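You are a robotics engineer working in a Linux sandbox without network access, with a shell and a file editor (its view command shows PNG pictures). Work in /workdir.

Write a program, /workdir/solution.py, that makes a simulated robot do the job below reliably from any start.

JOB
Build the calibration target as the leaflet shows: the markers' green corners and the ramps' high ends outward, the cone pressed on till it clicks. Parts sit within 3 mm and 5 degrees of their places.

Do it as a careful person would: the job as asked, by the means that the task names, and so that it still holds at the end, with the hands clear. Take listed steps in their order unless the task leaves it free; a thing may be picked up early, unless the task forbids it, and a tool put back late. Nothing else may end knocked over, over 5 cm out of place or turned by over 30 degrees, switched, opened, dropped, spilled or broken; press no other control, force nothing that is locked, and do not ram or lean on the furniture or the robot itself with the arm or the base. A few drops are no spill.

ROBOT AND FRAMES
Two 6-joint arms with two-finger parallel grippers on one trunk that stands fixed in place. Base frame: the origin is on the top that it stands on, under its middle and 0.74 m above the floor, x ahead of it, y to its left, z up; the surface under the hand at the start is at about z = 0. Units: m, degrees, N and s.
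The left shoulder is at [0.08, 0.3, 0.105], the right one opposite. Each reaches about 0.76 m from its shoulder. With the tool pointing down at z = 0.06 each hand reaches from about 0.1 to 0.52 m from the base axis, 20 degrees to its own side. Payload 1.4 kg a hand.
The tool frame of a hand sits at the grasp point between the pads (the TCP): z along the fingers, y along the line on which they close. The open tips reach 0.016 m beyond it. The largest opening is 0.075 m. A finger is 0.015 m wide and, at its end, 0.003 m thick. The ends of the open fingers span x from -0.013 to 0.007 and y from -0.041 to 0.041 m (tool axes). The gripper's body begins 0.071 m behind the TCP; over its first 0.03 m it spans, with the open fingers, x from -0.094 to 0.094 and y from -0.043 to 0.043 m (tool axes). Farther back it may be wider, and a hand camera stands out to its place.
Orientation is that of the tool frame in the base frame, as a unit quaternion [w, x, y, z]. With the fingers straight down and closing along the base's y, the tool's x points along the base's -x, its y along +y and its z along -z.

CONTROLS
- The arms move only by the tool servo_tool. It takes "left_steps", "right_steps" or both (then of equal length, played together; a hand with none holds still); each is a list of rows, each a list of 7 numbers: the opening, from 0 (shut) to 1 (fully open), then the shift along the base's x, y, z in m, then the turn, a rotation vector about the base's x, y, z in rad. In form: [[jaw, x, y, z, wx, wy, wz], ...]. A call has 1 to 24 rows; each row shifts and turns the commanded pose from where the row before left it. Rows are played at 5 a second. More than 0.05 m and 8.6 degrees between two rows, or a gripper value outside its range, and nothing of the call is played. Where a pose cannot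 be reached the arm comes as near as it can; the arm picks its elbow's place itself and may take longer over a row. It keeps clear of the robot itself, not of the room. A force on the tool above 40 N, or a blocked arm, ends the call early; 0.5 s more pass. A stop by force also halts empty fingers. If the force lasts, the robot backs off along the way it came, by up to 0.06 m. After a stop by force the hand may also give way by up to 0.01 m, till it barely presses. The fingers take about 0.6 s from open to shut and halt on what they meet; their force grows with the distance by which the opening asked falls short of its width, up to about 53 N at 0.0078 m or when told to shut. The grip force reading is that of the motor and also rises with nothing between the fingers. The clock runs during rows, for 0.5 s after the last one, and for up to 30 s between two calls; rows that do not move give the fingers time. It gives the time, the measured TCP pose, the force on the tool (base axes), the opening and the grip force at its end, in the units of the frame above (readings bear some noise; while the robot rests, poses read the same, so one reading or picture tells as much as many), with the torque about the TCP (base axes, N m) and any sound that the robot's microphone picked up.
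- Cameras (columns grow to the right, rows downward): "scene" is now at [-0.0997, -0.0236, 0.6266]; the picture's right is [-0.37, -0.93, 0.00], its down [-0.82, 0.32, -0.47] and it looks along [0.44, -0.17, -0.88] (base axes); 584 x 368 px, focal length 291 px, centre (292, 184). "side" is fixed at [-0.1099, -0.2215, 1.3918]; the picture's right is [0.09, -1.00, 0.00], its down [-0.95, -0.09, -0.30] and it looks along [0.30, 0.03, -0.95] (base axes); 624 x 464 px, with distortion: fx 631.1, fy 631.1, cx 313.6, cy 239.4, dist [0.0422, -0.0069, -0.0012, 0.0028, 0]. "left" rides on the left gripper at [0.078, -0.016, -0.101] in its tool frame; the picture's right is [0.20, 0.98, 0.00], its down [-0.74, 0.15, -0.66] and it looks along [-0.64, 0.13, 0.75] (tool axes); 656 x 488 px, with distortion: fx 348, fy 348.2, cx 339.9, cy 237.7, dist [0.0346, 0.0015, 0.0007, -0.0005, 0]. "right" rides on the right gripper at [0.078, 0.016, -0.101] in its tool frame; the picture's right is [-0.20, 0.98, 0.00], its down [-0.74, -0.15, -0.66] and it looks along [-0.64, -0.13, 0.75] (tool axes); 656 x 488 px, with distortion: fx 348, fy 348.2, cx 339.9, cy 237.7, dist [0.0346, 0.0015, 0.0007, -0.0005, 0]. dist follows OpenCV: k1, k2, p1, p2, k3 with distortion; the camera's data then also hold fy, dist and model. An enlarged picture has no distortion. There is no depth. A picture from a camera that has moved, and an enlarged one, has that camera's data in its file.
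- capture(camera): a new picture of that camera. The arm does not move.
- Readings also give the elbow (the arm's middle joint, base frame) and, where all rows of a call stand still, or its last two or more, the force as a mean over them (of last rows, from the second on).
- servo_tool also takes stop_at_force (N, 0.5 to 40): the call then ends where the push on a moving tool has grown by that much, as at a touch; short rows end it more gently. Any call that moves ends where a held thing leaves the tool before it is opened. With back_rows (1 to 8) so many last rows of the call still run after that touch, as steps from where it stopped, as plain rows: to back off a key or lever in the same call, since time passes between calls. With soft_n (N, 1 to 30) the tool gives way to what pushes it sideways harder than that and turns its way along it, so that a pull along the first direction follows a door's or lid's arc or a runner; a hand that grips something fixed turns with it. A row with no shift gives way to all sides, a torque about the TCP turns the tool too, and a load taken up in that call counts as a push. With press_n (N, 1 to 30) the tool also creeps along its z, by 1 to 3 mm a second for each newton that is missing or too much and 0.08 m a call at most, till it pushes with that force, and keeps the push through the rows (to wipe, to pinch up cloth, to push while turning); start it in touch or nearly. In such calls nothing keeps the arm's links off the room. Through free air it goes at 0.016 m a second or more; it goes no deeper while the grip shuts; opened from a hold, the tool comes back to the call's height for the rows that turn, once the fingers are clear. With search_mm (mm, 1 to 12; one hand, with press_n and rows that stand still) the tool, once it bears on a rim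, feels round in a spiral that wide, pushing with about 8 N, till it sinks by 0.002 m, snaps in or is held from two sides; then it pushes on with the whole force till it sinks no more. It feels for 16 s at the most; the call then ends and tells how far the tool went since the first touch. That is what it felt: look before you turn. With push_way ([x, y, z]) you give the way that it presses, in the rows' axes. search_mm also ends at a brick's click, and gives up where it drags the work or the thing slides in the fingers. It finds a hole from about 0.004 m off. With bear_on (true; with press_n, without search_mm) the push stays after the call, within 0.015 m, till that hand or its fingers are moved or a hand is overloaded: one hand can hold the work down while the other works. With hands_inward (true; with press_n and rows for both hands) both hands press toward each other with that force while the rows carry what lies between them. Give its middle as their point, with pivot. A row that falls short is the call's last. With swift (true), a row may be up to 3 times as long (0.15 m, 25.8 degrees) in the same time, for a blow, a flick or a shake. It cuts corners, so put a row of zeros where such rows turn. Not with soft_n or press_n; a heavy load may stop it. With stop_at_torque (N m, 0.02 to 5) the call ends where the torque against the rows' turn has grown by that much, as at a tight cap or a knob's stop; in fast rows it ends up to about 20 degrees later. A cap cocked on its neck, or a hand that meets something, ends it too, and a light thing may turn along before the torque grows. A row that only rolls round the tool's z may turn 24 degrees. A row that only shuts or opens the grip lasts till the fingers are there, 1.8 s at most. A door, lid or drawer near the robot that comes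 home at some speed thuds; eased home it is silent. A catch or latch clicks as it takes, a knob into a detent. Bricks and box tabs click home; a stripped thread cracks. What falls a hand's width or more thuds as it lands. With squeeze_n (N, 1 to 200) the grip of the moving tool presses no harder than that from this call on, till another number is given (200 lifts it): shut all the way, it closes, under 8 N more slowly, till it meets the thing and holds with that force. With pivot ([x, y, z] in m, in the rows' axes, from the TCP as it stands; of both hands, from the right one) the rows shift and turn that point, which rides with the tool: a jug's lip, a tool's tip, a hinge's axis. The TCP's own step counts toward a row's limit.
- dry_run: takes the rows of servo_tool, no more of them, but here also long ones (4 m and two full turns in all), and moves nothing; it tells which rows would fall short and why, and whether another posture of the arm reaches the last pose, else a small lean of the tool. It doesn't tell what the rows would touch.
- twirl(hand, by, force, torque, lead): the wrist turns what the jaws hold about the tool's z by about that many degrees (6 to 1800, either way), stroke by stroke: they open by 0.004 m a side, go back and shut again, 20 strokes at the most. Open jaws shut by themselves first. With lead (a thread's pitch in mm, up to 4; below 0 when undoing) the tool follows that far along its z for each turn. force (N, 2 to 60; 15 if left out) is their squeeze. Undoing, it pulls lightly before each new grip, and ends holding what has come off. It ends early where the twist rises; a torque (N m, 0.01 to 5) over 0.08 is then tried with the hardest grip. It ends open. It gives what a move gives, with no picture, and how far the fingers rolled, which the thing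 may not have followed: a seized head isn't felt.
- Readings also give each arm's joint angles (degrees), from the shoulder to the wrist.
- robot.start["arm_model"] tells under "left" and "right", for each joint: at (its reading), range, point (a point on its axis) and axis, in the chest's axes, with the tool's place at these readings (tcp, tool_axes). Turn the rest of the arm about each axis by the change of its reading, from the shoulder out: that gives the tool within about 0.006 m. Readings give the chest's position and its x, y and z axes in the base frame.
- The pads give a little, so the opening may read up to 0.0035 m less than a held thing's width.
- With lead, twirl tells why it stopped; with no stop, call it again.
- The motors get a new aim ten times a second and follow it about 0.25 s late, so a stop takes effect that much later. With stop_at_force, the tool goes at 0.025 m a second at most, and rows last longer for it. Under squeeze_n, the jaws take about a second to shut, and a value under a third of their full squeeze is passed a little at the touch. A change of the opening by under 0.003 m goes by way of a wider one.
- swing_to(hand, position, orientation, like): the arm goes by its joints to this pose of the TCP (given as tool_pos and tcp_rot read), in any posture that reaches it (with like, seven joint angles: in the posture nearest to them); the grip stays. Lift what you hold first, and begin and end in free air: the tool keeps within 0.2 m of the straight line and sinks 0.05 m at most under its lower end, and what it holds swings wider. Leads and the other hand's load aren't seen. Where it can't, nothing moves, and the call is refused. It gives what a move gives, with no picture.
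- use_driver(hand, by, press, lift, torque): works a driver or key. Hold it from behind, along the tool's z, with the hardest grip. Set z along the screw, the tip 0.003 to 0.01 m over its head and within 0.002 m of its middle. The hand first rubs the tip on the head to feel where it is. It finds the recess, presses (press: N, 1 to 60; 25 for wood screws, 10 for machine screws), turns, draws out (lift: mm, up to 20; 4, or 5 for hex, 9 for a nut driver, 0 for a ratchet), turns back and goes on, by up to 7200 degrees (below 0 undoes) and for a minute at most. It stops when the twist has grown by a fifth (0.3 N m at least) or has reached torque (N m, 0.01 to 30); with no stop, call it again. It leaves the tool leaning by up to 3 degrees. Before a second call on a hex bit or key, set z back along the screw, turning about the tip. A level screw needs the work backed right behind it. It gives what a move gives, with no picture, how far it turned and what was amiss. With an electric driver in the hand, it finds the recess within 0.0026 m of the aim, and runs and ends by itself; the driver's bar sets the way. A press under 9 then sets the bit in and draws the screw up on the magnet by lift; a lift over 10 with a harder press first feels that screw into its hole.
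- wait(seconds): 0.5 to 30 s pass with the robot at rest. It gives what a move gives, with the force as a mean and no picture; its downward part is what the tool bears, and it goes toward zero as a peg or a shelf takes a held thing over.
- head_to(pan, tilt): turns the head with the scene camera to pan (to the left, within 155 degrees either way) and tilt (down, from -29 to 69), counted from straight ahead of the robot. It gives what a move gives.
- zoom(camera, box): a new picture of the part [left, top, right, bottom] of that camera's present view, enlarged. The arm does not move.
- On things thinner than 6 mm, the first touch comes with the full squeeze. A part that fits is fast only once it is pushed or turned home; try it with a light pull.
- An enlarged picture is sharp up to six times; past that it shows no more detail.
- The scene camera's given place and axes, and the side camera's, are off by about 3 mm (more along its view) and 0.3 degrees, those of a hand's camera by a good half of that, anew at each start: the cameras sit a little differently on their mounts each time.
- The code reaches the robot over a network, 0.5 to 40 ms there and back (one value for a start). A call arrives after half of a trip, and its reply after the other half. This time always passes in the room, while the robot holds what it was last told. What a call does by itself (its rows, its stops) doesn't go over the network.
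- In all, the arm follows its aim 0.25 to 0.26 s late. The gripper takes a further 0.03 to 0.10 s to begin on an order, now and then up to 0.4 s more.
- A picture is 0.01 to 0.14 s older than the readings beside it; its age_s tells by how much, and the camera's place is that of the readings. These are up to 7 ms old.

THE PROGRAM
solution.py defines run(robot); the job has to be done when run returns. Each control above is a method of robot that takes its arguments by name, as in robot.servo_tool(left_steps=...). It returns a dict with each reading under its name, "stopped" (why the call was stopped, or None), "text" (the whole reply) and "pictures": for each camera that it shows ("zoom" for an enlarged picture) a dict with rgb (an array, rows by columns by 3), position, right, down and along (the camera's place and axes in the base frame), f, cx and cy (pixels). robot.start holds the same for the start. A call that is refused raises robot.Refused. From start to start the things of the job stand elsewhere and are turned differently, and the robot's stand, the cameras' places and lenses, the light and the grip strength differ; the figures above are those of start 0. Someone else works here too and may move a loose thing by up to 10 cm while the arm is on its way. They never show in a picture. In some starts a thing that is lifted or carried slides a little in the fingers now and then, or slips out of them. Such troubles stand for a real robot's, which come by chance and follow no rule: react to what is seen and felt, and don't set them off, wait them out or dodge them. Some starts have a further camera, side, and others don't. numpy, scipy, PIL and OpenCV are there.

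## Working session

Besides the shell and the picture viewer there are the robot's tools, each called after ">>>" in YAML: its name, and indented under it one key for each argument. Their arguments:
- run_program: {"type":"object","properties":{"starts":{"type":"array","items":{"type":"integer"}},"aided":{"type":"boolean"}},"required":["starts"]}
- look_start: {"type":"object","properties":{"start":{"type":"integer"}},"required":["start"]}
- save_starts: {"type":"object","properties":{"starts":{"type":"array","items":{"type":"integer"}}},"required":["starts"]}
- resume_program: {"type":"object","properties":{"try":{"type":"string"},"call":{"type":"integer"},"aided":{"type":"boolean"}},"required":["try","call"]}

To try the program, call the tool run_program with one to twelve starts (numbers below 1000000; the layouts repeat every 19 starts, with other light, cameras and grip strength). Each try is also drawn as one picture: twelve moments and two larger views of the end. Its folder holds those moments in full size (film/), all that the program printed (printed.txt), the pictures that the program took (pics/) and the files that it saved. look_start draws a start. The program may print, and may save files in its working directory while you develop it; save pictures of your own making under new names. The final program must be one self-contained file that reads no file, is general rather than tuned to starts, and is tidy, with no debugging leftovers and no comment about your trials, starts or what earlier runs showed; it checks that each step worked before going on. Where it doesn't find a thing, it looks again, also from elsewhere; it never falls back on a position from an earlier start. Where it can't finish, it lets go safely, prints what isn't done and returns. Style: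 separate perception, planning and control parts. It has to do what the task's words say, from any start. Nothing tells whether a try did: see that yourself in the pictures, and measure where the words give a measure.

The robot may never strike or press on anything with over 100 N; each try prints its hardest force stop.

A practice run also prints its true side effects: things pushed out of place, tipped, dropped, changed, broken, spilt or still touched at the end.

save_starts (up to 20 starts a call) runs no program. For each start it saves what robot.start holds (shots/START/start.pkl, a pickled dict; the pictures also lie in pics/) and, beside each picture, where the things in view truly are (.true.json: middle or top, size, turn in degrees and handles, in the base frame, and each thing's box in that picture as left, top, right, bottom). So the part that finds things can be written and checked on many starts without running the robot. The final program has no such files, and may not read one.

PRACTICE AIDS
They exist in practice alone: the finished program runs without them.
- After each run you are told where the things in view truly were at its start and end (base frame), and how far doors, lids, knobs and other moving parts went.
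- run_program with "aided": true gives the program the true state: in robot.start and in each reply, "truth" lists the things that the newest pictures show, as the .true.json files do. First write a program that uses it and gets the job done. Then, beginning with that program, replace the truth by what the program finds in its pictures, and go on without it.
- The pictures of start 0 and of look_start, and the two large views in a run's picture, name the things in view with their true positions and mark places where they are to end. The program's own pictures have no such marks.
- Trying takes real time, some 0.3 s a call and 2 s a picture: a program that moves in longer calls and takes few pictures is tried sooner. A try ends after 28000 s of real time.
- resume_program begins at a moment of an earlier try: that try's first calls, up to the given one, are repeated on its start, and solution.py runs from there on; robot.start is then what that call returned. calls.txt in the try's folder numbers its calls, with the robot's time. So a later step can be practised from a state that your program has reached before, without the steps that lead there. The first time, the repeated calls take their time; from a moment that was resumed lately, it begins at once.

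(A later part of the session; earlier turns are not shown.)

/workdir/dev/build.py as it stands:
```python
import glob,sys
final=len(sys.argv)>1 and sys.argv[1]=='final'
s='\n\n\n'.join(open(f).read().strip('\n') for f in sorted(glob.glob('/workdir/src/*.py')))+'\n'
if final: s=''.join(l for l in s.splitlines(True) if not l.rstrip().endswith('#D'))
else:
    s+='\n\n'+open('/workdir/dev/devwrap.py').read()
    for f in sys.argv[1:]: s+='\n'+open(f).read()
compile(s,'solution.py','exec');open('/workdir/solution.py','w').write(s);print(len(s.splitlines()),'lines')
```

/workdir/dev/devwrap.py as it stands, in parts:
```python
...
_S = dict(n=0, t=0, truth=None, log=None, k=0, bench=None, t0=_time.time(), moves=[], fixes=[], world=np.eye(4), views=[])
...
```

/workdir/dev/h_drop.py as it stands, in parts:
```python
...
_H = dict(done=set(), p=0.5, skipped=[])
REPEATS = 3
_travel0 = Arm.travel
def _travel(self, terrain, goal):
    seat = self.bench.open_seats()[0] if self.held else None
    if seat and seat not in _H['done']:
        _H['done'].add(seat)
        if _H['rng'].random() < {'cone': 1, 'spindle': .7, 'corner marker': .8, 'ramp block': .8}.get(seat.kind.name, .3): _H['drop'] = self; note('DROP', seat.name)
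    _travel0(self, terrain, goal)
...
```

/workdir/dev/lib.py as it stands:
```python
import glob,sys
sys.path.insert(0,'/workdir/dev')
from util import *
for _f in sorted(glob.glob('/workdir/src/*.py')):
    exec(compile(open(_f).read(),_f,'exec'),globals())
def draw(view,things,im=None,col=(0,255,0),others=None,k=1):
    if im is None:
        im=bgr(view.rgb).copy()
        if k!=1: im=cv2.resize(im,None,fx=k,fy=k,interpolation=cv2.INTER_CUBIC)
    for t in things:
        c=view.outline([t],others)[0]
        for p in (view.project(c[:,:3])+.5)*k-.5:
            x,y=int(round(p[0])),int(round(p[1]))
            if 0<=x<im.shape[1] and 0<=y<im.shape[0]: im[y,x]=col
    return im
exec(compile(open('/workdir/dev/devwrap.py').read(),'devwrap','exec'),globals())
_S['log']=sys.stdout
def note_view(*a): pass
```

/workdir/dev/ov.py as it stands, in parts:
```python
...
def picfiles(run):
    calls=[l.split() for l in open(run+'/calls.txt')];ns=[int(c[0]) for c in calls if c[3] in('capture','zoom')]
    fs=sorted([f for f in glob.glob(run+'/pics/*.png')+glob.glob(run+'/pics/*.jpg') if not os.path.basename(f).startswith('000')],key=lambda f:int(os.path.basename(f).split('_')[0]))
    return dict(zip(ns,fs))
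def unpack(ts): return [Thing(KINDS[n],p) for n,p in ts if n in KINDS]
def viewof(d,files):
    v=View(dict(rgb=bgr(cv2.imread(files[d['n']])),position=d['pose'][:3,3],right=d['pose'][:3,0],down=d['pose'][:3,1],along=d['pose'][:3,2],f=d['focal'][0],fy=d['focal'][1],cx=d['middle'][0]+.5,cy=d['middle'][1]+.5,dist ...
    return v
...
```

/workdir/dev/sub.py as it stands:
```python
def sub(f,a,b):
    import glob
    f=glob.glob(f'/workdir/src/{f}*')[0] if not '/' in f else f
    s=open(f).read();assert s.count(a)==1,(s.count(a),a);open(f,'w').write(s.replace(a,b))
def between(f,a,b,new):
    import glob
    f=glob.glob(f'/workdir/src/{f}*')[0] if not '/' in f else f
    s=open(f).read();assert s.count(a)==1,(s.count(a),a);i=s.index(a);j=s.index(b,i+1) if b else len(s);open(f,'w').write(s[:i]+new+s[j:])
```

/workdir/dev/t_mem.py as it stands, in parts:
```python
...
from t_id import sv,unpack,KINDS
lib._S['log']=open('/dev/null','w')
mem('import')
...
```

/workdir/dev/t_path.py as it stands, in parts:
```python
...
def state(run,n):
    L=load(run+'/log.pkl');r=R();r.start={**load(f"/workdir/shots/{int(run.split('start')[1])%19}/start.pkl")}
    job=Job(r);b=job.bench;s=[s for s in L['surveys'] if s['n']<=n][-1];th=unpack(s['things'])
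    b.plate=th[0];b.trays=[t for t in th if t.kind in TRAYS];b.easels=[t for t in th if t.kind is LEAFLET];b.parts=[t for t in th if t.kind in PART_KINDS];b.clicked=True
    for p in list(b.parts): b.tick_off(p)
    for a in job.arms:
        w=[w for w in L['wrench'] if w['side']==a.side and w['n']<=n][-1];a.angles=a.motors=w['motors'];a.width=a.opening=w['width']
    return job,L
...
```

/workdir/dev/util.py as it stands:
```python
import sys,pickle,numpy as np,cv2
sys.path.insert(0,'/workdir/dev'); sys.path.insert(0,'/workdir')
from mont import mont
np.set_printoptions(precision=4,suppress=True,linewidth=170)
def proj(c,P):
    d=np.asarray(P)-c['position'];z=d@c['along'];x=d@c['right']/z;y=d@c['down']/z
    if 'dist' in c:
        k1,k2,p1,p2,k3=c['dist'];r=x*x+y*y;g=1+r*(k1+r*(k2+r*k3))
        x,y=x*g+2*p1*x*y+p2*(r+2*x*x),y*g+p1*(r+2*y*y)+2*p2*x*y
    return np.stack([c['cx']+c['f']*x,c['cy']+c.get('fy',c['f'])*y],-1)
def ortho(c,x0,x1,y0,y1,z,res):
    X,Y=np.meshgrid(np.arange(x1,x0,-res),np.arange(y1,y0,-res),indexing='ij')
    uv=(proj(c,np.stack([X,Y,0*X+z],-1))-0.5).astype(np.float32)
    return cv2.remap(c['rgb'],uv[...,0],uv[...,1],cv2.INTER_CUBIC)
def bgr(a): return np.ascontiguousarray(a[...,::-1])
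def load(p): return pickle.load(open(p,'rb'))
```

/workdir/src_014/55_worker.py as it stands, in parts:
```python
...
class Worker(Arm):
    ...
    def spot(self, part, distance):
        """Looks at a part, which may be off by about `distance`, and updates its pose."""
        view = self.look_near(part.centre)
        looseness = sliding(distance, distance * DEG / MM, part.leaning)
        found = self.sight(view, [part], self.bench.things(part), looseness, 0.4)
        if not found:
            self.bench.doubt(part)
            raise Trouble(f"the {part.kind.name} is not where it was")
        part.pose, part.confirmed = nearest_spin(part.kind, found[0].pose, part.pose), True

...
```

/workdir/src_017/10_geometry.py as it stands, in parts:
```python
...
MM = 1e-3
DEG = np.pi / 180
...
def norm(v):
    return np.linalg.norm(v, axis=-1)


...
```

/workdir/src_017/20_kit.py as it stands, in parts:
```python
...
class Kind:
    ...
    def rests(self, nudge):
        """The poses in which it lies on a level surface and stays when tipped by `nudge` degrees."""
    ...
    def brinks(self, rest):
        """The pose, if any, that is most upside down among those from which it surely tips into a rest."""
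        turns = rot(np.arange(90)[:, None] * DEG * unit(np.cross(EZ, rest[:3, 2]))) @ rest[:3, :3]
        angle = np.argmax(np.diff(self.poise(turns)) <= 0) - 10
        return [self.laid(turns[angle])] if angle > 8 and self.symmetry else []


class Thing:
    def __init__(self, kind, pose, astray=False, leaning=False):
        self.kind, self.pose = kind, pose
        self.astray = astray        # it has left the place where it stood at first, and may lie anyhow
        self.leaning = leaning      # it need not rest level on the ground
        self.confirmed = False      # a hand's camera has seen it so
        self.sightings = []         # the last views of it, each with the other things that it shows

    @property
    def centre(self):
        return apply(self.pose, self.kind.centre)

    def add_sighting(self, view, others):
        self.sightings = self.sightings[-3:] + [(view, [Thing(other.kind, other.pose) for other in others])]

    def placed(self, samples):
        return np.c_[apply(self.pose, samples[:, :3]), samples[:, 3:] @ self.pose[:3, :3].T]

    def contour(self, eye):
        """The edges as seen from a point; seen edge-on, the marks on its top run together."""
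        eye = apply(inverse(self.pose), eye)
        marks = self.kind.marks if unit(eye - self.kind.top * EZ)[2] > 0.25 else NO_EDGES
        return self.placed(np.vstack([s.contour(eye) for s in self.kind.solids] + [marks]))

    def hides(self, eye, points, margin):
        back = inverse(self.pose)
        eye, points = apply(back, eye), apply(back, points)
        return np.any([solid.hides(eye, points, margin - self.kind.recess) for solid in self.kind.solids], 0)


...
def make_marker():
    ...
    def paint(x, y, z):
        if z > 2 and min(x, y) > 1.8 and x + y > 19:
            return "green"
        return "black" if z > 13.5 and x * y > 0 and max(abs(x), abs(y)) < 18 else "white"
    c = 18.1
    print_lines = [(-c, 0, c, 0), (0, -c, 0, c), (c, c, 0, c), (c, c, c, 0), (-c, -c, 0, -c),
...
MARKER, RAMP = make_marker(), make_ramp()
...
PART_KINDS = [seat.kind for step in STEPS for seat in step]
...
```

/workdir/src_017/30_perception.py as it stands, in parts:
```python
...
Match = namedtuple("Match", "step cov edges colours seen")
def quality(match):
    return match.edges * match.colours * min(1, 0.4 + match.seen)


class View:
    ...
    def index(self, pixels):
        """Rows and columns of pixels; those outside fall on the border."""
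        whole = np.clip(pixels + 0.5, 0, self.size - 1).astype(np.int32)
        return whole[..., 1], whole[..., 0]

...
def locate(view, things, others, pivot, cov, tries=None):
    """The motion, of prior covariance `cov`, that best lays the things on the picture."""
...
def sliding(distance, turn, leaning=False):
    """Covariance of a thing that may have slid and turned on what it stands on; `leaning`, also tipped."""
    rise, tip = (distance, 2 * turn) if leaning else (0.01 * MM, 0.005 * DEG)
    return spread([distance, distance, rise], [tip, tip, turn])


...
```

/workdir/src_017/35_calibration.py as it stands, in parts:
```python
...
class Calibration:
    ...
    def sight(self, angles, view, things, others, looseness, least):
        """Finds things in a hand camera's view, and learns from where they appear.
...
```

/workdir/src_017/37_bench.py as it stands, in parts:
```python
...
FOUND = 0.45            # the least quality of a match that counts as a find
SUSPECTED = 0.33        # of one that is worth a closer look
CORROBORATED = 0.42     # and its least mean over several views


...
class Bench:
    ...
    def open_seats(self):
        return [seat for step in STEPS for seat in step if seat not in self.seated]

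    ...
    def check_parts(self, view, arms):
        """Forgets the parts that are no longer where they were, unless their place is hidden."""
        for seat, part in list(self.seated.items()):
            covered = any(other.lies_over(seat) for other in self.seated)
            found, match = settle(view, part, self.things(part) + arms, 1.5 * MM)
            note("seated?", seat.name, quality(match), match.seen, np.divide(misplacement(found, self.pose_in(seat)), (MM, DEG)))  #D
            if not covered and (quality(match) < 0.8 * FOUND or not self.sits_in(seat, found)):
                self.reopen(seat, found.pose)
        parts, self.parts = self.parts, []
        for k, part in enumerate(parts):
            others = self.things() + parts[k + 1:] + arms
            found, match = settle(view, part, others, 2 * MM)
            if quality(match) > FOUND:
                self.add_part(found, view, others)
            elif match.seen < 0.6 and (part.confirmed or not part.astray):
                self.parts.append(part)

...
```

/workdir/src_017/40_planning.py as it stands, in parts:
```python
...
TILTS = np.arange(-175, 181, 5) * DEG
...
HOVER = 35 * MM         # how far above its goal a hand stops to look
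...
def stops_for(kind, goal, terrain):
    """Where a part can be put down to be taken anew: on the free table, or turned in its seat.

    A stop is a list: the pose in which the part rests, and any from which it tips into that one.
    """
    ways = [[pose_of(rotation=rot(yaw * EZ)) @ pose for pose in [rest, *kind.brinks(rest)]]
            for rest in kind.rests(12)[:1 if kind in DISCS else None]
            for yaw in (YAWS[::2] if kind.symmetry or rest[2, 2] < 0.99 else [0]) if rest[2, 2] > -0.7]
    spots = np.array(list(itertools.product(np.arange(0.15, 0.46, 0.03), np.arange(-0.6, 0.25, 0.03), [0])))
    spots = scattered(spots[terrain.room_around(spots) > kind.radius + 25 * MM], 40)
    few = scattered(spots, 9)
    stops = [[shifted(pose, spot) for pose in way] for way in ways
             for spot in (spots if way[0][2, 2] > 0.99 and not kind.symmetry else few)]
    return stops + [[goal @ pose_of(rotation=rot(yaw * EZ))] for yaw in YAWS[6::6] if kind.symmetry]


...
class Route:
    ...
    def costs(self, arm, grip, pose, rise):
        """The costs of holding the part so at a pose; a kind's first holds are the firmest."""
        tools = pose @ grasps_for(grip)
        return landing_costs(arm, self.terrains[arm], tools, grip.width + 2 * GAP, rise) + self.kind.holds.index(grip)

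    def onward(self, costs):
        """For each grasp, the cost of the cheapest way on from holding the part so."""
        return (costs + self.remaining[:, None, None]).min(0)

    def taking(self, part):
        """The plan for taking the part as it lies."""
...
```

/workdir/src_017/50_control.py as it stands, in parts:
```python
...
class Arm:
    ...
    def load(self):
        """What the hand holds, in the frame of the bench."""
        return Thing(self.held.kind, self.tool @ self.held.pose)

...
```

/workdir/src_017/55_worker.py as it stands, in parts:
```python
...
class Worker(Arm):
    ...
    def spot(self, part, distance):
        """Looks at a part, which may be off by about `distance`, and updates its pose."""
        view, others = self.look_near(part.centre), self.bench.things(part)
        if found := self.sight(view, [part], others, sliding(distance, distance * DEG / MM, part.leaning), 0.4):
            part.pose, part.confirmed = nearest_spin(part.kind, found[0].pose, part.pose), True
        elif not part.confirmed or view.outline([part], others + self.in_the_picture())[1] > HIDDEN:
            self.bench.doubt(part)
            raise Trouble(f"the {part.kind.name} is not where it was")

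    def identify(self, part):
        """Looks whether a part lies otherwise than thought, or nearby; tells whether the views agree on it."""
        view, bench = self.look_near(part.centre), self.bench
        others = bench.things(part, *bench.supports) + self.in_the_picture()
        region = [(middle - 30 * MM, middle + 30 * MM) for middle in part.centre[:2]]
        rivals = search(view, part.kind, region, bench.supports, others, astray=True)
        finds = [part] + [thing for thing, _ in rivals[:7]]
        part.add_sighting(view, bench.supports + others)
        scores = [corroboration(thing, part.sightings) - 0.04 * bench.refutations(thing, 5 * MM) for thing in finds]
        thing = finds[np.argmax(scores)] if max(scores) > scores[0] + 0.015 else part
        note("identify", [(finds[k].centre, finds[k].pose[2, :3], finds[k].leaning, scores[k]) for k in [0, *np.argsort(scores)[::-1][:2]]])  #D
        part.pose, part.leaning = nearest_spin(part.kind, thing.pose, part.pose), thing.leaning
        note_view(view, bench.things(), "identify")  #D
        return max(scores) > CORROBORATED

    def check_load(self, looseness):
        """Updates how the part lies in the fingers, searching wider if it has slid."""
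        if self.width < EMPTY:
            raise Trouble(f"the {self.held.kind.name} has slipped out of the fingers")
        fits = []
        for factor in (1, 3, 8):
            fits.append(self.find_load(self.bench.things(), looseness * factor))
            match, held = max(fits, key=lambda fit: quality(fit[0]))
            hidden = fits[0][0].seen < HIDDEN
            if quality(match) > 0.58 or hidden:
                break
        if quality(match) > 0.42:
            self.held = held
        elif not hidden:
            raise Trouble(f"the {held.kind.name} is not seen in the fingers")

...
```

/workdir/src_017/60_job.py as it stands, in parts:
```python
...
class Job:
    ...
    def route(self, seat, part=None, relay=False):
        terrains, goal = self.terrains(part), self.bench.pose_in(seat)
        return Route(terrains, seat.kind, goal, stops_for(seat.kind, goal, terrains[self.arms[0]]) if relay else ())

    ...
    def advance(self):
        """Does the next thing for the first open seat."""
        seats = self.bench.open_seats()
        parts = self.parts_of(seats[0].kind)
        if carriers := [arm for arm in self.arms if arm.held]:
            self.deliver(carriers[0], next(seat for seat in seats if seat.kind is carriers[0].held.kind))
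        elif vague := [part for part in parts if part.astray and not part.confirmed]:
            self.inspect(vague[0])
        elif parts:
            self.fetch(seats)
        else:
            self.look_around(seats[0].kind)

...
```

View /workdir/view/m.png

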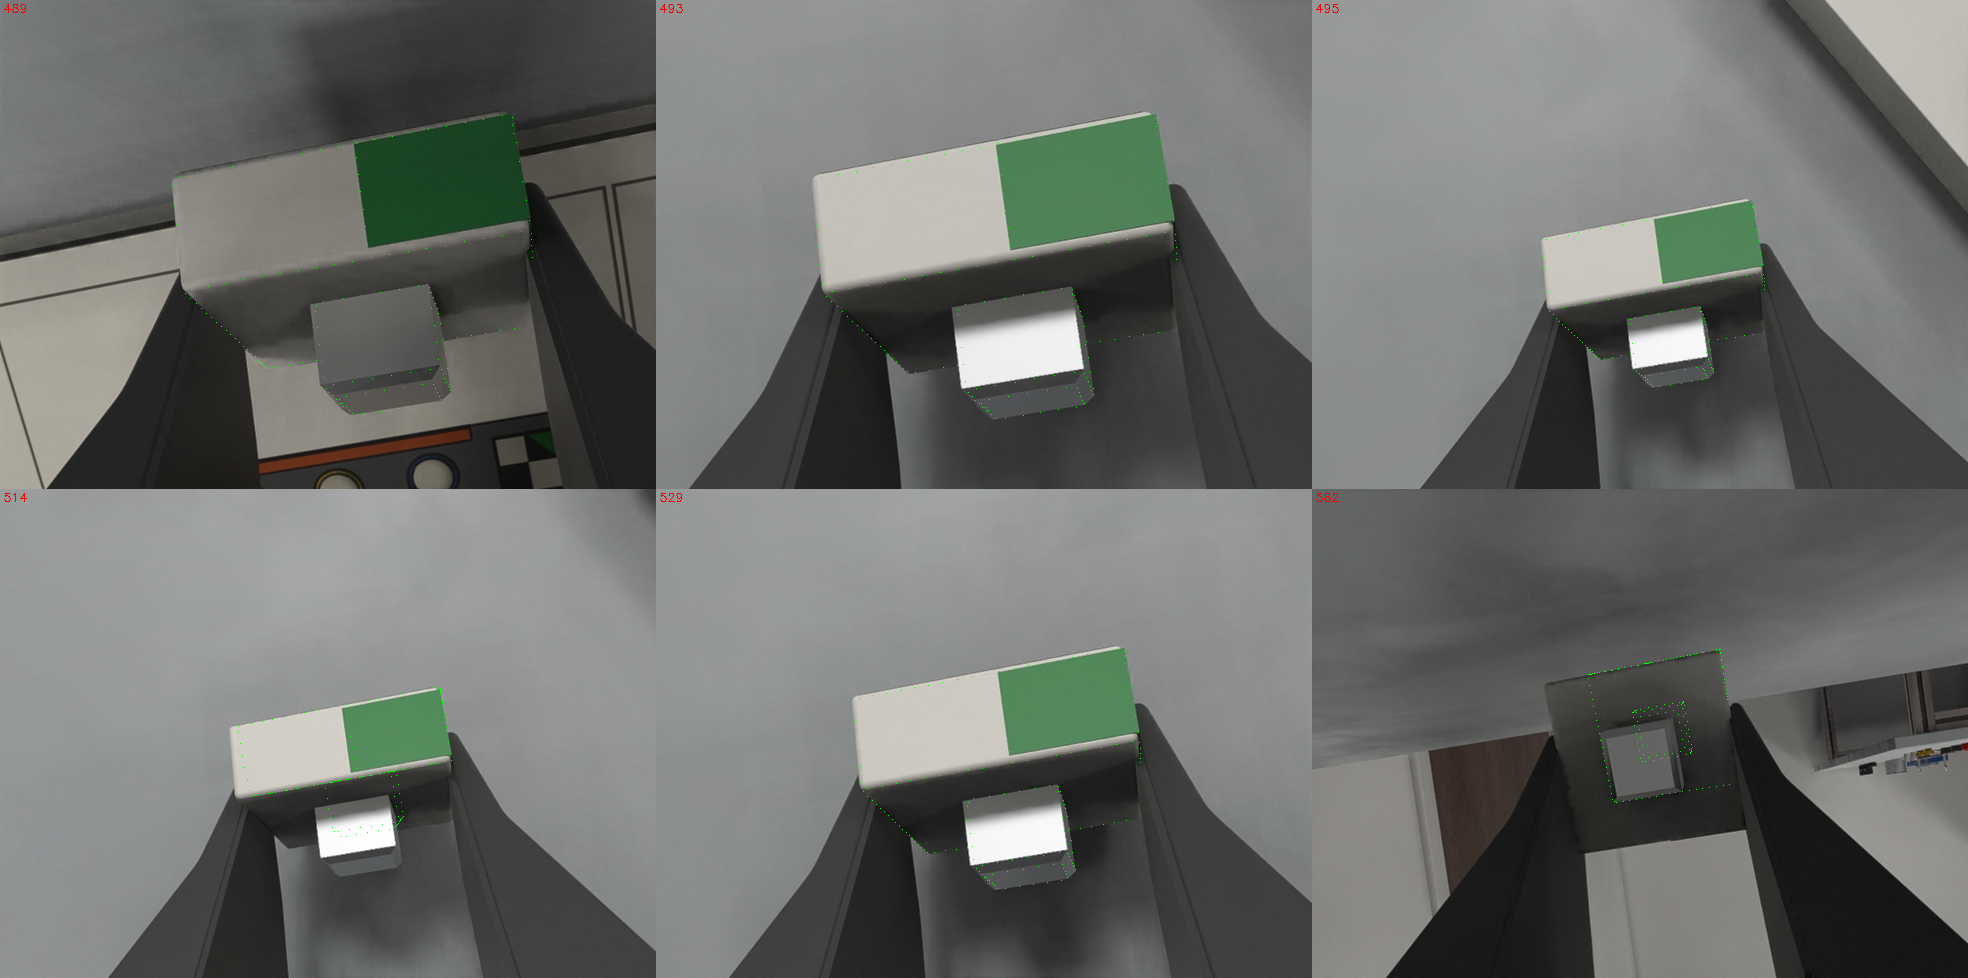

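```bash
cd /workdir && cat dev/t_path.py | head -40; cd dev && (timeout 560 python3 t_seq.py '016_start[38]' marker > /tmp/seq_before.txt 2>&1; cat /tmp/seq_before.txt)
```

```text
import sys;sys.path.insert(0,'/workdir/dev')
from t_astray import *
class R: Refused=KeyError
def state(run,n):
    L=load(run+'/log.pkl');r=R();r.start={**load(f"/workdir/shots/{int(run.split('start')[1])%19}/start.pkl")}
    job=Job(r);b=job.bench;s=[s for s in L['surveys'] if s['n']<=n][-1];th=unpack(s['things'])
    b.plate=th[0];b.trays=[t for t in th if t.kind in TRAYS];b.easels=[t for t in th if t.kind is LEAFLET];b.parts=[t for t in th if t.kind in PART_KINDS];b.clicked=True
    for p in list(b.parts): b.tick_off(p)
    for a in job.arms:
        w=[w for w in L['wrench'] if w['side']==a.side and w['n']<=n][-1];a.angles=a.motors=w['motors'];a.width=a.opening=w['width']
    return job,L
if __name__=='__main__':
    job,L=state('runs/011_start1',1534);a=job.arms[0]
    print(np.round(a.angles/DEG),np.round(a.kinematics.limits.T/DEG),len(ladder(a,a.terrain(),a.points(),a.tool)))
    for run,n in (('runs/011_start12',736),('runs/011_start17',456)):
        job,L=state(run,n);a=job.arms[0];p=min(job.bench.parts,key=lambda p:norm(p.centre-a.tool[:3,3]));job.bench.parts.remove(p)
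        d=[d for d in L['views'] if d['n']==n][-1];f=[o for o in unpack(d['others']) if o.kind is FINGERS[1]][0]
        a.held=Thing(p.kind,inverse(f.pose@pose_of(-a.width/2*EY))@moved(unpack(d['things']),d['match'][0],d['pivot'])[0].pose)
        seat=[s for s in job.bench.open_seats() if s.kind is p.kind][0];cost,goal=job.route(seat).landing(a);tool=shifted(goal,.027*EZ)@inverse(a.held.pose)
        print(cost,np.round(a.angles/DEG),len(ladder(a,a.terrain(),a.points(),a.tool)),np.round(a.model.solve(tool)/DEG),len(ladder(a,a.terrain(),a.points(),tool)))
Traceback (most recent call last):
  File "/workdir/dev/t_seq.py", line 35, in <module>
    d=[d for d in L['views'] if d['n']==s2['n']+1 and d['things'][0][0]==kind.name][0];v2=viewof(d,F);o2=[o for o in unpack(d['others']) if o.kind not in [PLATE]+TRAYS]
      ~~~~~~~~~~~~~~~~~~~~~~~~~~~~~~~~~~~~~~~~~~~~~~~~~~~~~~~~~~~~~~~~~~~~~~~~~~~~~^^^
IndexError: list index out of range
```

```bash
cd /workdir/dev && cat > t_ramp.py <<'E'
from t_path import *
lib._S['log']=open('/dev/null','w')
np.set_printoptions(precision=3,suppress=True,linewidth=200)
print([r[2] for r in RAMP.rests(12)],[[b[2] for b in RAMP.brinks(r)] for r in RAMP.rests(12)])
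print([r[2] for r in RAMP.rests(1)])
for n in (670,701,733):
    job,L=state('../runs/016_start3',n)
    p=[p for p in job.bench.parts if p.kind is RAMP and p.pose[2,2]<.9][-1]
    for seat in [s for s in job.bench.open_seats() if s.kind is RAMP][:1]:
        t0=time.time();r=job.route(seat,p,relay=True);pl=r.taking(p)
        print(n,seat.name,p.centre,p.pose[2,:3],pl.cost,round(time.time()-t0))
        ups=np.round([q[2,:3] for q in r.poses],2)+0
        for u in np.unique(ups,axis=0):
            m=(ups==u).all(1);print('  ',u,m.sum(),np.isfinite(r.remaining[m]).sum(),r.remaining[m].min().round(1))
        for (arm,grip),setting in r.setting.items():
            c=r.costs(arm,grip,p.pose,HOVER);o=r.onward(setting)
            print('   ',arm.side,RAMP.holds.index(grip),[[ (TILTS[np.abs(TILTS)<=grip.tilt][np.isfinite(x[:,k])]/DEG).round().astype(int).tolist()[::2] for x in (c,o)] for k in range(2)] if arm.side=='right' else '')
E
python3 t_ramp.py
```

```text
[array([-0.649,  0.   ,  0.76 ,  0.012]), array([-1.   ,  0.   ,  0.   ,  0.019]), array([ 0.5  ,  0.   , -0.866,  0.018]), array([0.649, 0.   , 0.76 , 0.012]), array([0.   , 0.   , 1.   , 0.011]), array([0.   , 1.   , 0.   , 0.014]), array([ 0.   , -1.   , -0.   ,  0.014])] [[], [array([-0.719,  0.   , -0.695,  0.036])], [array([-0.438,  0.   , -0.899,  0.037])], [array([0.824, 0.   , 0.566, 0.015])], [], [array([ 0.   ,  0.682, -0.731,  0.033])], [array([ 0.   , -0.682, -0.731,  0.033])]]
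[array([0.   , 0.   , 1.   , 0.011]), array([-0.649,  0.   ,  0.76 ,  0.012]), array([-1.   ,  0.   ,  0.   ,  0.019]), array([ 0.5  ,  0.   , -0.866,  0.018]), array([0.649, 0.   , 0.76 , 0.012]), array([0.   , 1.   , 0.   , 0.014]), array([ 0.   , -1.   , -0.   ,  0.014])]
670 ramp block at row 0, column 2 [ 0.429 -0.539  0.009] [ 0.5    0.    -0.866] inf 9
   [-1.  0.  0.] 108 108 22.0
   [-0.72  0.   -0.69] 108 108 26.0
   [-0.65  0.    0.76] 108 108 11.1
   [ 0. -1.  0.] 108 108 34.1
   [ 0.   -0.68 -0.73] 108 108 38.1
   [0. 0. 1.] 112 112 0.0
   [ 0.    0.68 -0.73] 108 108 38.3
   [0. 1. 0.] 108 108 34.3
   [0.65 0.   0.76] 108 108 10.4
   [0.82 0.   0.57] 108 108 14.4
    right 0 [[[], [-70, -60, -50, -40, -30, -20, -10, 0, 10, 20, 30, 40, 50, 60, 70]], [[], [-70, -60, -50, -40, -30, -20, -10, 0, 10, 20, 30, 40, 50, 60, 70]]]
    right 1 [[[-150, -140, -130, -120, -110], [-175, -95, -85, -75, -65, -55, -45, -35, -25, -15, -5, 5, 15, 25, 35, 45, 55, 65, 75, 85, 95, 105, 115, 125, 135, 145, 155, 165, 175]], [[], [-175, -165, -155, -145, -135, -125, -115, -105, -95, -85, -75, -65, -55, -45, -35, -25, -15, -5, 5, 15, 25, 35, 45, 55, 65, 75, 85, 95, 105]]]
    right 2 [[[], [-120, -110, -100, -90, -80, -70, -60, -50, -40, -30, -20, -10, 0, 10, 20, 30, 40, 50, 60, 70, 80, 90, 100, 110, 120]], [[], [-120, -110, -100, -90, -80, -70, -60, -50, -40, -30, -20, -10, 0, 10, 20, 30, 40, 50, 60, 70, 80, 90, 100, 110, 120]]]
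    left 0 
    left 1 
    left 2 
701 ramp block at row 0, column 2 [ 0.398 -0.3    0.02 ] [ 0.794 -0.419 -0.441] inf 10
   [-1.  0.  0.] 108 108 22.0
   [-0.72  0.   -0.69] 108 108 26.0
   [-0.65  0.    0.76] 108 108 11.1
   [ 0. -1.  0.] 108 108 34.1
   [ 0.   -0.68 -0.73] 108 108 38.1
   [0. 0. 1.] 112 112 0.0
   [ 0.    0.68 -0.73] 108 108 38.3
   [0. 1. 0.] 108 108 34.3
   [0.65 0.   0.76] 108 108 10.4
   [0.82 0.   0.57] 108 108 14.4
    right 0 [[[], [-70, -60, -50, -40, -30, -20, -10, 0, 10, 20, 30, 40, 50, 60, 70]], [[], [-70, -60, -50, -40, -30, -20, -10, 0, 10, 20, 30, 40, 50, 60, 70]]]
    right 1 [[[-125, -115], [-175, -95, -85, -75, -65, -55, -45, -35, -25, -15, -5, 5, 15, 25, 35, 45, 55, 65, 75, 85, 95, 105, 115, 125, 135, 145, 155, 165, 175]], [[], [-175, -165, -155, -145, -135, -125, -115, -105, -95, -85, -75, -65, -55, -45, -35, -25, -15, -5, 5, 15, 25, 35, 45, 55, 65, 75, 85, 95, 105]]]
    right 2 [[[], [-120, -110, -100, -90, -80, -70, -60, -50, -40, -30, -20, -10, 0, 10, 20, 30, 40, 50, 60, 70, 80, 90, 100, 110, 120]], [[], [-120, -110, -100, -90, -80, -70, -60, -50, -40, -30, -20, -10, 0, 10, 20, 30, 40, 50, 60, 70, 80, 90, 100, 110, 120]]]
    left 0 
    left 1 
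    left 2 
733 ramp block at row 0, column 2 [ 0.416 -0.299  0.009] [ 0.5    0.    -0.866] inf 10
   [-1.  0.  0.] 108 108 22.0
   [-0.72  0.   -0.69] 108 108 26.0
   [-0.65  0.    0.76] 108 108 11.1
   [ 0. -1.  0.] 108 108 34.1
   [ 0.   -0.68 -0.73] 108 108 38.1
   [0. 0. 1.] 112 112 0.0
   [ 0.    0.68 -0.73] 108 108 38.3
   [0. 1. 0.] 108 108 34.3
   [0.65 0.   0.76] 108 108 10.4
   [0.82 0.   0.57] 108 108 14.4
    right 0 [[[], [-70, -60, -50, -40, -30, -20, -10, 0, 10, 20, 30, 40, 50, 60, 70]], [[], [-70, -60, -50, -40, -30, -20, -10, 0, 10, 20, 30, 40, 50, 60, 70]]]
    right 1 [[[-155, -140, -130, -120], [-175, -95, -85, -75, -65, -55, -45, -35, -25, -15, -5, 5, 15, 25, 35, 45, 55, 65, 75, 85, 95, 105, 115, 125, 135, 145, 155, 165, 175]], [[], [-175, -165, -155, -145, -135, -125, -115, -105, -95, -85, -75, -65, -55, -45, -35, -25, -15, -5, 5, 15, 25, 35, 45, 55, 65, 75, 85, 95, 105]]]
    right 2 [[[], [-120, -110, -100, -90, -80, -70, -60, -50, -40, -30, -20, -10, 0, 10, 20, 30, 40, 50, 60, 70, 80, 90, 100, 110, 120]], [[], [-120, -110, -100, -90, -80, -70, -60, -50, -40, -30, -20, -10, 0, 10, 20, 30, 40, 50, 60, 70, 80, 90, 100, 110, 120]]]
    left 0 
    left 1 
    left 2 
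```

```bash
cd /workdir && python3 - <<'E'
import sys; sys.path.insert(0,'dev')
from sub import *
sub('40','if rest[2, 2] > -0.7]','if rest[2, 2] > -0.9]')
sub('20','''        return "black" if z > 13.5 and x * y > 0 and max(abs(x), abs(y)) < 18 else "white"
''','''        if z > 13.5 and x * y > 0 and max(abs(x), abs(y)) < 18:
            return "black"
        return "white" if z > 1 else "grey"     # the underside is in shadow
''')
sub('20','''    def add_sighting(self''','''    @property
    def vague(self):
        return self.astray and not self.confirmed

    def add_sighting(self''')
sub('37','elif match.seen < 0.6 and (part.confirmed or not part.astray):','elif match.seen < 0.6 and not part.vague:')
sub('60','if part.astray and not part.confirmed]','if part.vague]')
sub('55','''        if found := self.sight(view, [part], others, sliding(distance, distance * DEG / MM, part.leaning), 0.4):
''','''        looseness = sliding(distance, distance * DEG / MM, part.leaning)
        if found := self.sight(view, [part], others, looseness, CONFIRMED if part.vague else SUSPECTED):
''')
sub('55','max(scores) > CORROBORATED','max(scores) > CONFIRMED')
sub('55','''        if quality(match) > 0.42:
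''','''        if quality(match) > CONFIRMED:
''')
sub('37','''SUSPECTED = 0.33        # of one that is worth a closer look
CORROBORATED = 0.42     # and its least mean over several views
''','''SUSPECTED = 0.33        # of one that is worth a closer look
CONFIRMED = 0.41        # and of a closer look that bears it out
''')
E
cd dev && sed -i 's/^        ups=np.round/        continue\n        ups=np.round/' t_ramp.py && python3 t_ramp.py | tail -3; python3 - <<'E'
import sys;sys.path.insert(0,'/workdir/dev')
from lib import *
for k in set(PART_KINDS): print(k.name,[round(r[2,2],2) for r in k.rests(12)])
E
```

```text
670 ramp block at row 0, column 2 [ 0.429 -0.539  0.009] [ 0.5    0.    -0.866] 46.879638102708086 8
701 ramp block at row 0, column 2 [ 0.398 -0.3    0.02 ] [ 0.794 -0.419 -0.441] 61.371092365104055 10
733 ramp block at row 0, column 2 [ 0.416 -0.299  0.009] [ 0.5    0.    -0.866] 49.66838087844077 11
ramp block [np.float64(0.76), np.float64(0.0), np.float64(-0.87), np.float64(0.76), np.float64(1.0), np.float64(0.0), np.float64(-0.0)]
large step disc [np.float64(1.0)]
cone [np.float64(1.0), np.float64(0.0), np.float64(-0.48)]
spindle [np.float64(-0.12)]
small step disc [np.float64(1.0), np.float64(0.0)]
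yellow ball post [np.float64(-0.11)]
blue ball post [np.float64(-0.07)]
medium step disc [np.float64(1.0), np.float64(0.0)]
corner marker [np.float64(1.0), np.float64(0.76), np.float64(0.0), np.float64(-1.0), np.float64(-0.0), np.float64(0.76), np.float64(0.76), np.float64(0.0), np.float64(-0.0), np.float64(0.76)]
red ball post [np.float64(-0.04)]
```

```bash
cd /workdir/dev && cat > t_under.py <<'E'
import sys;sys.path.insert(0,'/workdir/dev')
from ov import *
import lib
lib._S['log']=open('/dev/null','w')
for run in ('016_start3','016_start16','015_start11'):
    run='../runs/'+run;L=load(run+'/log.pkl');F=picfiles(run)
    for d in L['views']:
        if d['things'][0][0]=='corner marker' and len(d['things'])==1 and d['things'][0][1][2,2]<.5:
            m=locate(viewof(d,F),unpack(d['things']),unpack(d['others']),d['pivot'],d['cov']);o=Match(*d['match'])
            if abs(quality(m)-quality(o))>.03 or norm((m.step-o.step)[:3])>MM:
                print(run[-8:],d['n'],f"old {norm(o.step[:3])/MM:.1f}mm e{o.edges:.2f} c{o.colours:.2f}  new {norm(m.step[:3])/MM:.1f}mm e{m.edges:.2f} c{m.colours:.2f}")
E
python3 t_under.py
```

```text
6_start3 478 old 1.2mm e0.70 c1.00  new 1.2mm e0.70 c0.91
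6_start3 489 old 1.5mm e0.47 c0.93  new 1.5mm e0.47 c1.00
6_start3 490 old 1.5mm e0.52 c0.93  new 1.5mm e0.52 c1.00
6_start3 491 old 1.5mm e0.59 c0.93  new 1.5mm e0.59 c1.00
6_start3 493 old 0.1mm e0.54 c0.69  new 0.1mm e0.54 c0.98
6_start3 494 old 0.3mm e0.55 c0.70  new 0.3mm e0.55 c0.97
6_start3 495 old 0.2mm e0.57 c0.71  new 0.2mm e0.57 c0.95
6_start3 512 old 0.1mm e0.55 c0.70  new 0.1mm e0.55 c0.97
6_start3 513 old 0.2mm e0.56 c0.70  new 0.2mm e0.56 c0.97
6_start3 514 old 10.8mm e0.58 c0.88  new 0.2mm e0.59 c0.95
6_start3 519 old 10.9mm e0.54 c0.93  new 10.9mm e0.54 c1.00
6_start3 522 old 0.2mm e0.56 c0.58  new 0.2mm e0.56 c0.95
6_start3 523 old 0.2mm e0.56 c0.62  new 0.2mm e0.56 c0.93
6_start3 524 old 0.3mm e0.59 c0.72  new 0.3mm e0.59 c0.98
6_start3 527 old 0.1mm e0.56 c0.53  new 0.1mm e0.56 c0.93
6_start3 528 old 0.1mm e0.57 c0.64  new 0.1mm e0.57 c0.95
6_start3 529 old 0.0mm e0.58 c0.68  new 0.0mm e0.58 c0.95
6_start3 568 old 0.4mm e0.64 c1.00  new 0.4mm e0.64 c0.91
6_start3 580 old 0.9mm e0.51 c0.64  new 0.9mm e0.51 c1.00
6_start3 581 old 0.2mm e0.49 c0.32  new 0.9mm e0.48 c1.00
6_start3 582 old 48.3mm e0.39 c0.77  new 0.1mm e0.51 c1.00
6_start3 910 old 0.1mm e0.49 c0.75  new 0.1mm e0.49 c1.00
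6_start3 911 old 0.3mm e0.60 c0.72  new 0.3mm e0.60 c1.00
6_start3 912 old 0.2mm e0.62 c0.76  new 0.2mm e0.62 c1.00
6_start3 915 old 0.2mm e0.59 c0.72  new 0.2mm e0.59 c1.00
6_start3 916 old 0.1mm e0.61 c0.80  new 0.1mm e0.61 c1.00
6_start3 917 old 0.1mm e0.63 c0.80  new 0.1mm e0.63 c1.00
6_start3 920 old 0.1mm e0.60 c0.80  new 0.1mm e0.60 c1.00
6_start3 921 old 0.1mm e0.60 c0.80  new 0.1mm e0.60 c1.00
6_start3 922 old 0.0mm e0.63 c0.80  new 0.0mm e0.63 c1.00
6_start3 925 old 0.0mm e0.59 c0.72  new 0.0mm e0.59 c1.00
6_start3 926 old 0.0mm e0.60 c0.80  new 0.0mm e0.60 c1.00
6_start3 927 old 0.0mm e0.63 c0.80  new 0.0mm e0.63 c1.00
6_start3 931 old 0.2mm e0.54 c0.76  new 0.2mm e0.54 c1.00
6_start3 932 old 0.7mm e0.55 c0.76  new 0.7mm e0.55 c1.00
6_start3 933 old 0.1mm e0.55 c0.68  new 0.1mm e0.55 c1.00
6_start3 952 old 0.6mm e0.58 c0.84  new 0.6mm e0.58 c1.00
6_start3 957 old 0.6mm e0.54 c0.92  new 0.6mm e0.54 c1.00
6_start3 966 old 0.8mm e0.52 c0.88  new 0.8mm e0.52 c1.00
6_start3 967 old 0.7mm e0.52 c0.84  new 0.7mm e0.52 c1.00
6_start3 972 old 0.6mm e0.50 c0.84  new 0.6mm e0.49 c1.00
6_start3 977 old 0.1mm e0.53 c0.92  new 0.1mm e0.53 c1.00
_start16 829 old 1.3mm e0.69 c1.00  new 1.3mm e0.69 c0.94
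_start16 847 old 1.6mm e0.52 c1.00  new 0.0mm e0.49 c1.00
_start16 852 old 1.8mm e0.50 c0.91  new 1.8mm e0.50 c1.00
_start16 853 old 2.2mm e0.50 c0.91  new 1.2mm e0.53 c1.00
_start16 854 old 2.1mm e0.53 c0.90  new 2.1mm e0.53 c1.00Traceback (most recent call last):
  File "/workdir/dev/t_under.py", line 6, in <module>
    run='../runs/'+run;L=load(run+'/log.pkl');F=picfiles(run)
                         ~~~~^^^^^^^^^^^^^^^^
  File "/workdir/dev/util.py", line 16, in load
    def load(p): return pickle.load(open(p,'rb'))
                                    ~~~~^^^^^^^^
FileNotFoundError: [Errno 2] No such file or directory: '../runs/015_start11/log.pkl'
```

```bash
cd /workdir && sed -i "s/{'cone': 1, 'spindle': .7, 'corner marker': .8, 'ramp block': .8}.get(seat.kind.name, .3)/{'cone': .4, 'spindle': .3, 'corner marker': .9, 'ramp block': 1}.get(seat.kind.name, .4 if seat.kind in DISCS else .05)/; s/^REPEATS = 3/REPEATS = 4/" dev/h_drop.py && python3 dev/build.py dev/h_drop.py; df -h . | tail -1
```

```text
2304 lines
/dev/vda        252G   16G   66G  20% /
```

>>> run_program:
  starts: [3,69,7,14]
  aided: true

```text
start 3: the program ran to its end; ended at 1326 s after 893 calls; force stops 0; side effects: none; picture: runs/019_start3/film.png
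truly, at the start (base frame, m): medium ball post middle [0.282, 0.143, 0.044], turned -90.0 degrees; short ball post middle [0.222, 0.027, 0.034], turned -90.0 degrees; short ball post middle [0.222, 0.143, 0.034], turned -90.0 degrees; tall ball post middle [0.282, 0.027, 0.054], turned -90.0 degrees; medium ball post middle [0.222, 0.085, 0.044], turned -90.0 degrees; tall ball post middle [0.282, 0.085, 0.054], turned -90.0 degrees; corner marker middle [0.226, -0.425, 0.02], turned -90.0 degrees; corner marker middle [0.226, -0.495, 0.02], turned 0.0 degrees; corner marker middle [0.298, -0.425, 0.02], turned 0.0 degrees; corner marker middle [0.298, -0.565, 0.02], turned 180.0 degrees; ramp block middle [0.226, -0.565, 0.029], turned -90.0 degrees; ramp block middle [0.298, -0.495, 0.029], turned 0.0 degrees; steel spindle middle [0.365, 0.015, 0.038], turned -90.0 degrees; large step disc middle [0.419, -0.531, 0.006], turned -81.0 degrees; medium step disc middle [0.425, 0.115, 0.006], turned -101.0 degrees; small step disc middle [0.445, -0.436, 0.006], turned -103.0 degrees
truly, at the end (base frame, m): medium ball post middle [0.227, -0.142, 0.052], turned -135.0 degrees; short ball post middle [0.227, -0.258, 0.042], turned -90.0 degrees; short ball post middle [0.227, -0.2, 0.042], turned -165.0 degrees; tall ball post middle [0.343, -0.258, 0.062], turned -149.0 degrees; medium ball post middle [0.343, -0.2, 0.052], turned 180.0 degrees; tall ball post middle [0.343, -0.142, 0.062], turned -119.0 degrees; corner marker middle [0.227, -0.084, 0.028], turned -90.0 degrees; corner marker middle [0.343, -0.084, 0.028], turned 178.0 degrees; corner marker middle [0.343, -0.316, 0.028], turned 90.0 degrees; corner marker middle [0.227, -0.316, 0.028], turned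 -1.0 degrees; ramp block middle [0.285, -0.084, 0.037], turned -90.0 degrees; ramp block middle [0.285, -0.316, 0.037], turned 90.0 degrees; steel spindle middle [0.285, -0.2, 0.046], turned -104.0 degrees; large step disc middle [0.285, -0.2, 0.036], turned -20.0 degrees; medium step disc middle [0.285, -0.201, 0.048], turned -146.0 degrees; small step disc middle [0.285, -0.2, 0.06], turned -132.0 degrees
skipped []

start 69: the program ran to its end; ended at 2104 s after 1161 calls; force stops 0; side effects: none; picture: runs/019_start69/film.png
truly, at the start (base frame, m): medium ball post middle [0.282, 0.143, 0.044], turned -90.0 degrees; short ball post middle [0.222, 0.027, 0.034], turned -90.0 degrees; short ball post middle [0.222, 0.143, 0.034], turned -90.0 degrees; tall ball post middle [0.282, 0.027, 0.054], turned -90.0 degrees; medium ball post middle [0.222, 0.085, 0.044], turned -90.0 degrees; tall ball post middle [0.282, 0.085, 0.054], turned -90.0 degrees; corner marker middle [0.226, -0.425, 0.02], turned -90.0 degrees; corner marker middle [0.226, -0.495, 0.02], turned 0.0 degrees; corner marker middle [0.298, -0.425, 0.02], turned 0.0 degrees; corner marker middle [0.298, -0.565, 0.02], turned 180.0 degrees; ramp block middle [0.226, -0.565, 0.029], turned -90.0 degrees; ramp block middle [0.298, -0.495, 0.029], turned 0.0 degrees; steel spindle middle [0.365, 0.015, 0.038], turned -90.0 degrees; large step disc middle [0.397, -0.548, 0.006], turned -55.0 degrees; medium step disc middle [0.462, 0.086, 0.006], turned -81.0 degrees; small step disc middle [0.392, -0.433, 0.006], turned -114.0 degrees
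truly, at the end (base frame, m): medium ball post middle [0.227, -0.142, 0.052], turned -135.0 degrees; short ball post middle [0.227, -0.258, 0.042], turned -120.0 degrees; short ball post middle [0.227, -0.2, 0.042], turned -165.0 degrees; tall ball post middle [0.343, -0.142, 0.062], turned -121.0 degrees; medium ball post middle [0.343, -0.2, 0.052], turned -90.0 degrees; tall ball post middle [0.343, -0.258, 0.062], turned -134.0 degrees; corner marker middle [0.227, -0.084, 0.028], turned -90.0 degrees; corner marker middle [0.343, -0.084, 0.028], turned 179.0 degrees; corner marker middle [0.343, -0.316, 0.028], turned 90.0 degrees; corner marker middle [0.227, -0.316, 0.028], turned 0.0 degrees; ramp block middle [0.285, -0.084, 0.037], turned -90.0 degrees; ramp block middle [0.285, -0.316, 0.037], turned 90.0 degrees; steel spindle middle [0.285, -0.2, 0.046], turned -123.0 degrees; large step disc middle [0.285, -0.2, 0.036], turned 2.0 degrees; medium step disc middle [0.285, -0.201, 0.048], turned -113.0 degrees; small step disc middle [0.285, -0.2, 0.06], turned -26.0 degrees
skipped []

start 7: the program ran to its end; ended at 2144 s after 1164 calls; force stops 0; side effects: none; picture: runs/019_start7/film.png
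truly, at the start (base frame, m): medium ball post middle [0.282, 0.143, 0.044], turned -90.0 degrees; short ball post middle [0.222, 0.027, 0.034], turned -90.0 degrees; short ball post middle [0.222, 0.143, 0.034], turned -90.0 degrees; tall ball post middle [0.282, 0.027, 0.054], turned -90.0 degrees; medium ball post middle [0.222, 0.085, 0.044], turned -90.0 degrees; tall ball post middle [0.282, 0.085, 0.054], turned -90.0 degrees; corner marker middle [0.226, -0.425, 0.02], turned -90.0 degrees; corner marker middle [0.226, -0.495, 0.02], turned 0.0 degrees; corner marker middle [0.298, -0.425, 0.02], turned 0.0 degrees; corner marker middle [0.298, -0.565, 0.02], turned 180.0 degrees; ramp block middle [0.226, -0.565, 0.029], turned -90.0 degrees; ramp block middle [0.298, -0.495, 0.029], turned 0.0 degrees; steel spindle middle [0.365, 0.015, 0.038], turned -90.0 degrees; large step disc middle [0.482, -0.503, 0.006], turned -115.0 degrees; medium step disc middle [0.433, 0.076, 0.006], turned -75.0 degrees; small step disc middle [0.445, -0.333, 0.006], turned -64.0 degrees
truly, at the end (base frame, m): medium ball post middle [0.227, -0.142, 0.052], turned -120.0 degrees; short ball post middle [0.227, -0.258, 0.042], turned -89.0 degrees; short ball post middle [0.227, -0.2, 0.042], turned 85.0 degrees; tall ball post middle [0.343, -0.258, 0.062], turned -166.0 degrees; medium ball post middle [0.343, -0.2, 0.052], turned -105.0 degrees; tall ball post middle [0.343, -0.142, 0.062], turned -120.0 degrees; corner marker middle [0.343, -0.316, 0.028], turned 89.0 degrees; corner marker middle [0.227, -0.316, 0.028], turned 0.0 degrees; corner marker middle [0.343, -0.084, 0.028], turned 180.0 degrees; corner marker middle [0.227, -0.084, 0.028], turned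 -90.0 degrees; ramp block middle [0.285, -0.084, 0.037], turned -90.0 degrees; ramp block middle [0.285, -0.316, 0.037], turned 90.0 degrees; steel spindle middle [0.285, -0.2, 0.046], turned -120.0 degrees; large step disc middle [0.285, -0.2, 0.036], turned -70.0 degrees; medium step disc middle [0.285, -0.2, 0.048], turned -120.0 degrees; small step disc middle [0.285, -0.2, 0.06], turned -18.0 degrees
skipped []

start 14: the program ran to its end; ended at 1922 s after 997 calls; force stops 0; side effects: none; picture: runs/019_start14/film.png
truly, at the start (base frame, m): medium ball post middle [0.282, 0.143, 0.044], turned -90.0 degrees; short ball post middle [0.222, 0.027, 0.034], turned -90.0 degrees; short ball post middle [0.222, 0.143, 0.034], turned -90.0 degrees; tall ball post middle [0.282, 0.027, 0.054], turned -90.0 degrees; medium ball post middle [0.222, 0.085, 0.044], turned -90.0 degrees; tall ball post middle [0.282, 0.085, 0.054], turned -90.0 degrees; corner marker middle [0.226, -0.425, 0.02], turned -90.0 degrees; corner marker middle [0.226, -0.495, 0.02], turned 0.0 degrees; corner marker middle [0.298, -0.425, 0.02], turned 0.0 degrees; corner marker middle [0.298, -0.565, 0.02], turned 180.0 degrees; ramp block middle [0.226, -0.565, 0.029], turned -90.0 degrees; ramp block middle [0.298, -0.495, 0.029], turned 0.0 degrees; steel spindle middle [0.365, 0.015, 0.038], turned -90.0 degrees; large step disc middle [0.415, -0.532, 0.006], turned -102.0 degrees; medium step disc middle [0.485, 0.078, 0.006], turned -66.0 degrees; small step disc middle [0.446, -0.437, 0.006], turned -124.0 degrees
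truly, at the end (base frame, m): medium ball post middle [0.227, -0.142, 0.052], turned -134.0 degrees; short ball post middle [0.227, -0.258, 0.042], turned -119.0 degrees; short ball post middle [0.227, -0.2, 0.042], turned -165.0 degrees; tall ball post middle [0.343, -0.142, 0.062], turned -120.0 degrees; medium ball post middle [0.343, -0.2, 0.052], turned -105.0 degrees; tall ball post middle [0.343, -0.258, 0.062], turned -134.0 degrees; corner marker middle [0.227, -0.316, 0.028], turned 0.0 degrees; corner marker middle [0.343, -0.316, 0.028], turned 90.0 degrees; corner marker middle [0.343, -0.084, 0.028], turned 180.0 degrees; corner marker middle [0.227, -0.084, 0.028], turned -90.0 degrees; ramp block middle [0.285, -0.084, 0.037], turned -90.0 degrees; ramp block middle [0.285, -0.316, 0.037], turned 90.0 degrees; steel spindle middle [0.285, -0.2, 0.046], turned -104.0 degrees; large step disc middle [0.285, -0.2, 0.036], turned -93.0 degrees; medium step disc middle [0.285, -0.2, 0.048], turned -95.0 degrees; small step disc middle [0.285, -0.2, 0.06], turned -39.0 degrees
skipped []
```

```bash
cd /workdir && python3 dev/drops.py 019 | cut -c1-220; python3 dev/build.py final && python3 dev/unused.py; awk 'length>120' solution.py
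```

```text
== 019_start14
  57 large step | Pr2 => OK
  179 small step | Pr1 => OK
  429 corner marker | Pr54 Pr19 Pl2 => OK
  560 corner marker | Pr3 => OK
  615 ramp block | Pr54 Pr23 Pr2 => OK
  733 corner marker | Pr12 Pr2 => OK
  824 corner marker | Pr21 Pr2 => OK
  936 ramp block | Pr8 => OK
  997 1921s END real 3676 cpu 1018 peakMB 405
== 019_start3
  388 corner marker | Pr22 Pr10 => OK
  610 ramp block | Pr34 Pr15 Pr3 => OK
  807 ramp block | Pr14 Pr3 => OK
  893 1325s END real 2590 cpu 600 peakMB 396
== 019_start69
  165 cone at | Pr12 => OK
  448 corner marker | Pr24 Pr11 Pr10 => OK
  588 corner marker | Pl34 Pl12 Pl2 => OK
  733 ramp block | Pr40 Pr24 Pr3 => OK
  862 corner marker | Pr2 => OK
  922 corner marker | Pr37 Pr36 Pl16 Pr5 => OK
  1066 ramp block | Pr22 Pr2 => OK
  1161 2103s END real 4126 cpu 1077 peakMB 429
== 019_start7
  303 yellow ball | Pl21 Pl10 => OK
  461 corner marker | Pr5 => OK
  521 corner marker | Pr8 => OK
  583 (no drop) ramp block at row 0, column 2 | round@583 Pr10 => OK
  608 ramp block | Pr2 => OK
  689 corner marker | Pr41 gone@751 Pr21 Pr10 => OK
  881 corner marker | Pr13 Pr1 => OK
  974 ramp block | Pr86 inhand?@1005 inhand?@1022 left@1036 Pr36 Pr22 Pr1 => OK
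  1164 2143s END real 4176 cpu 1175 peakMB 417
2149 lines
local unused contour eye
```

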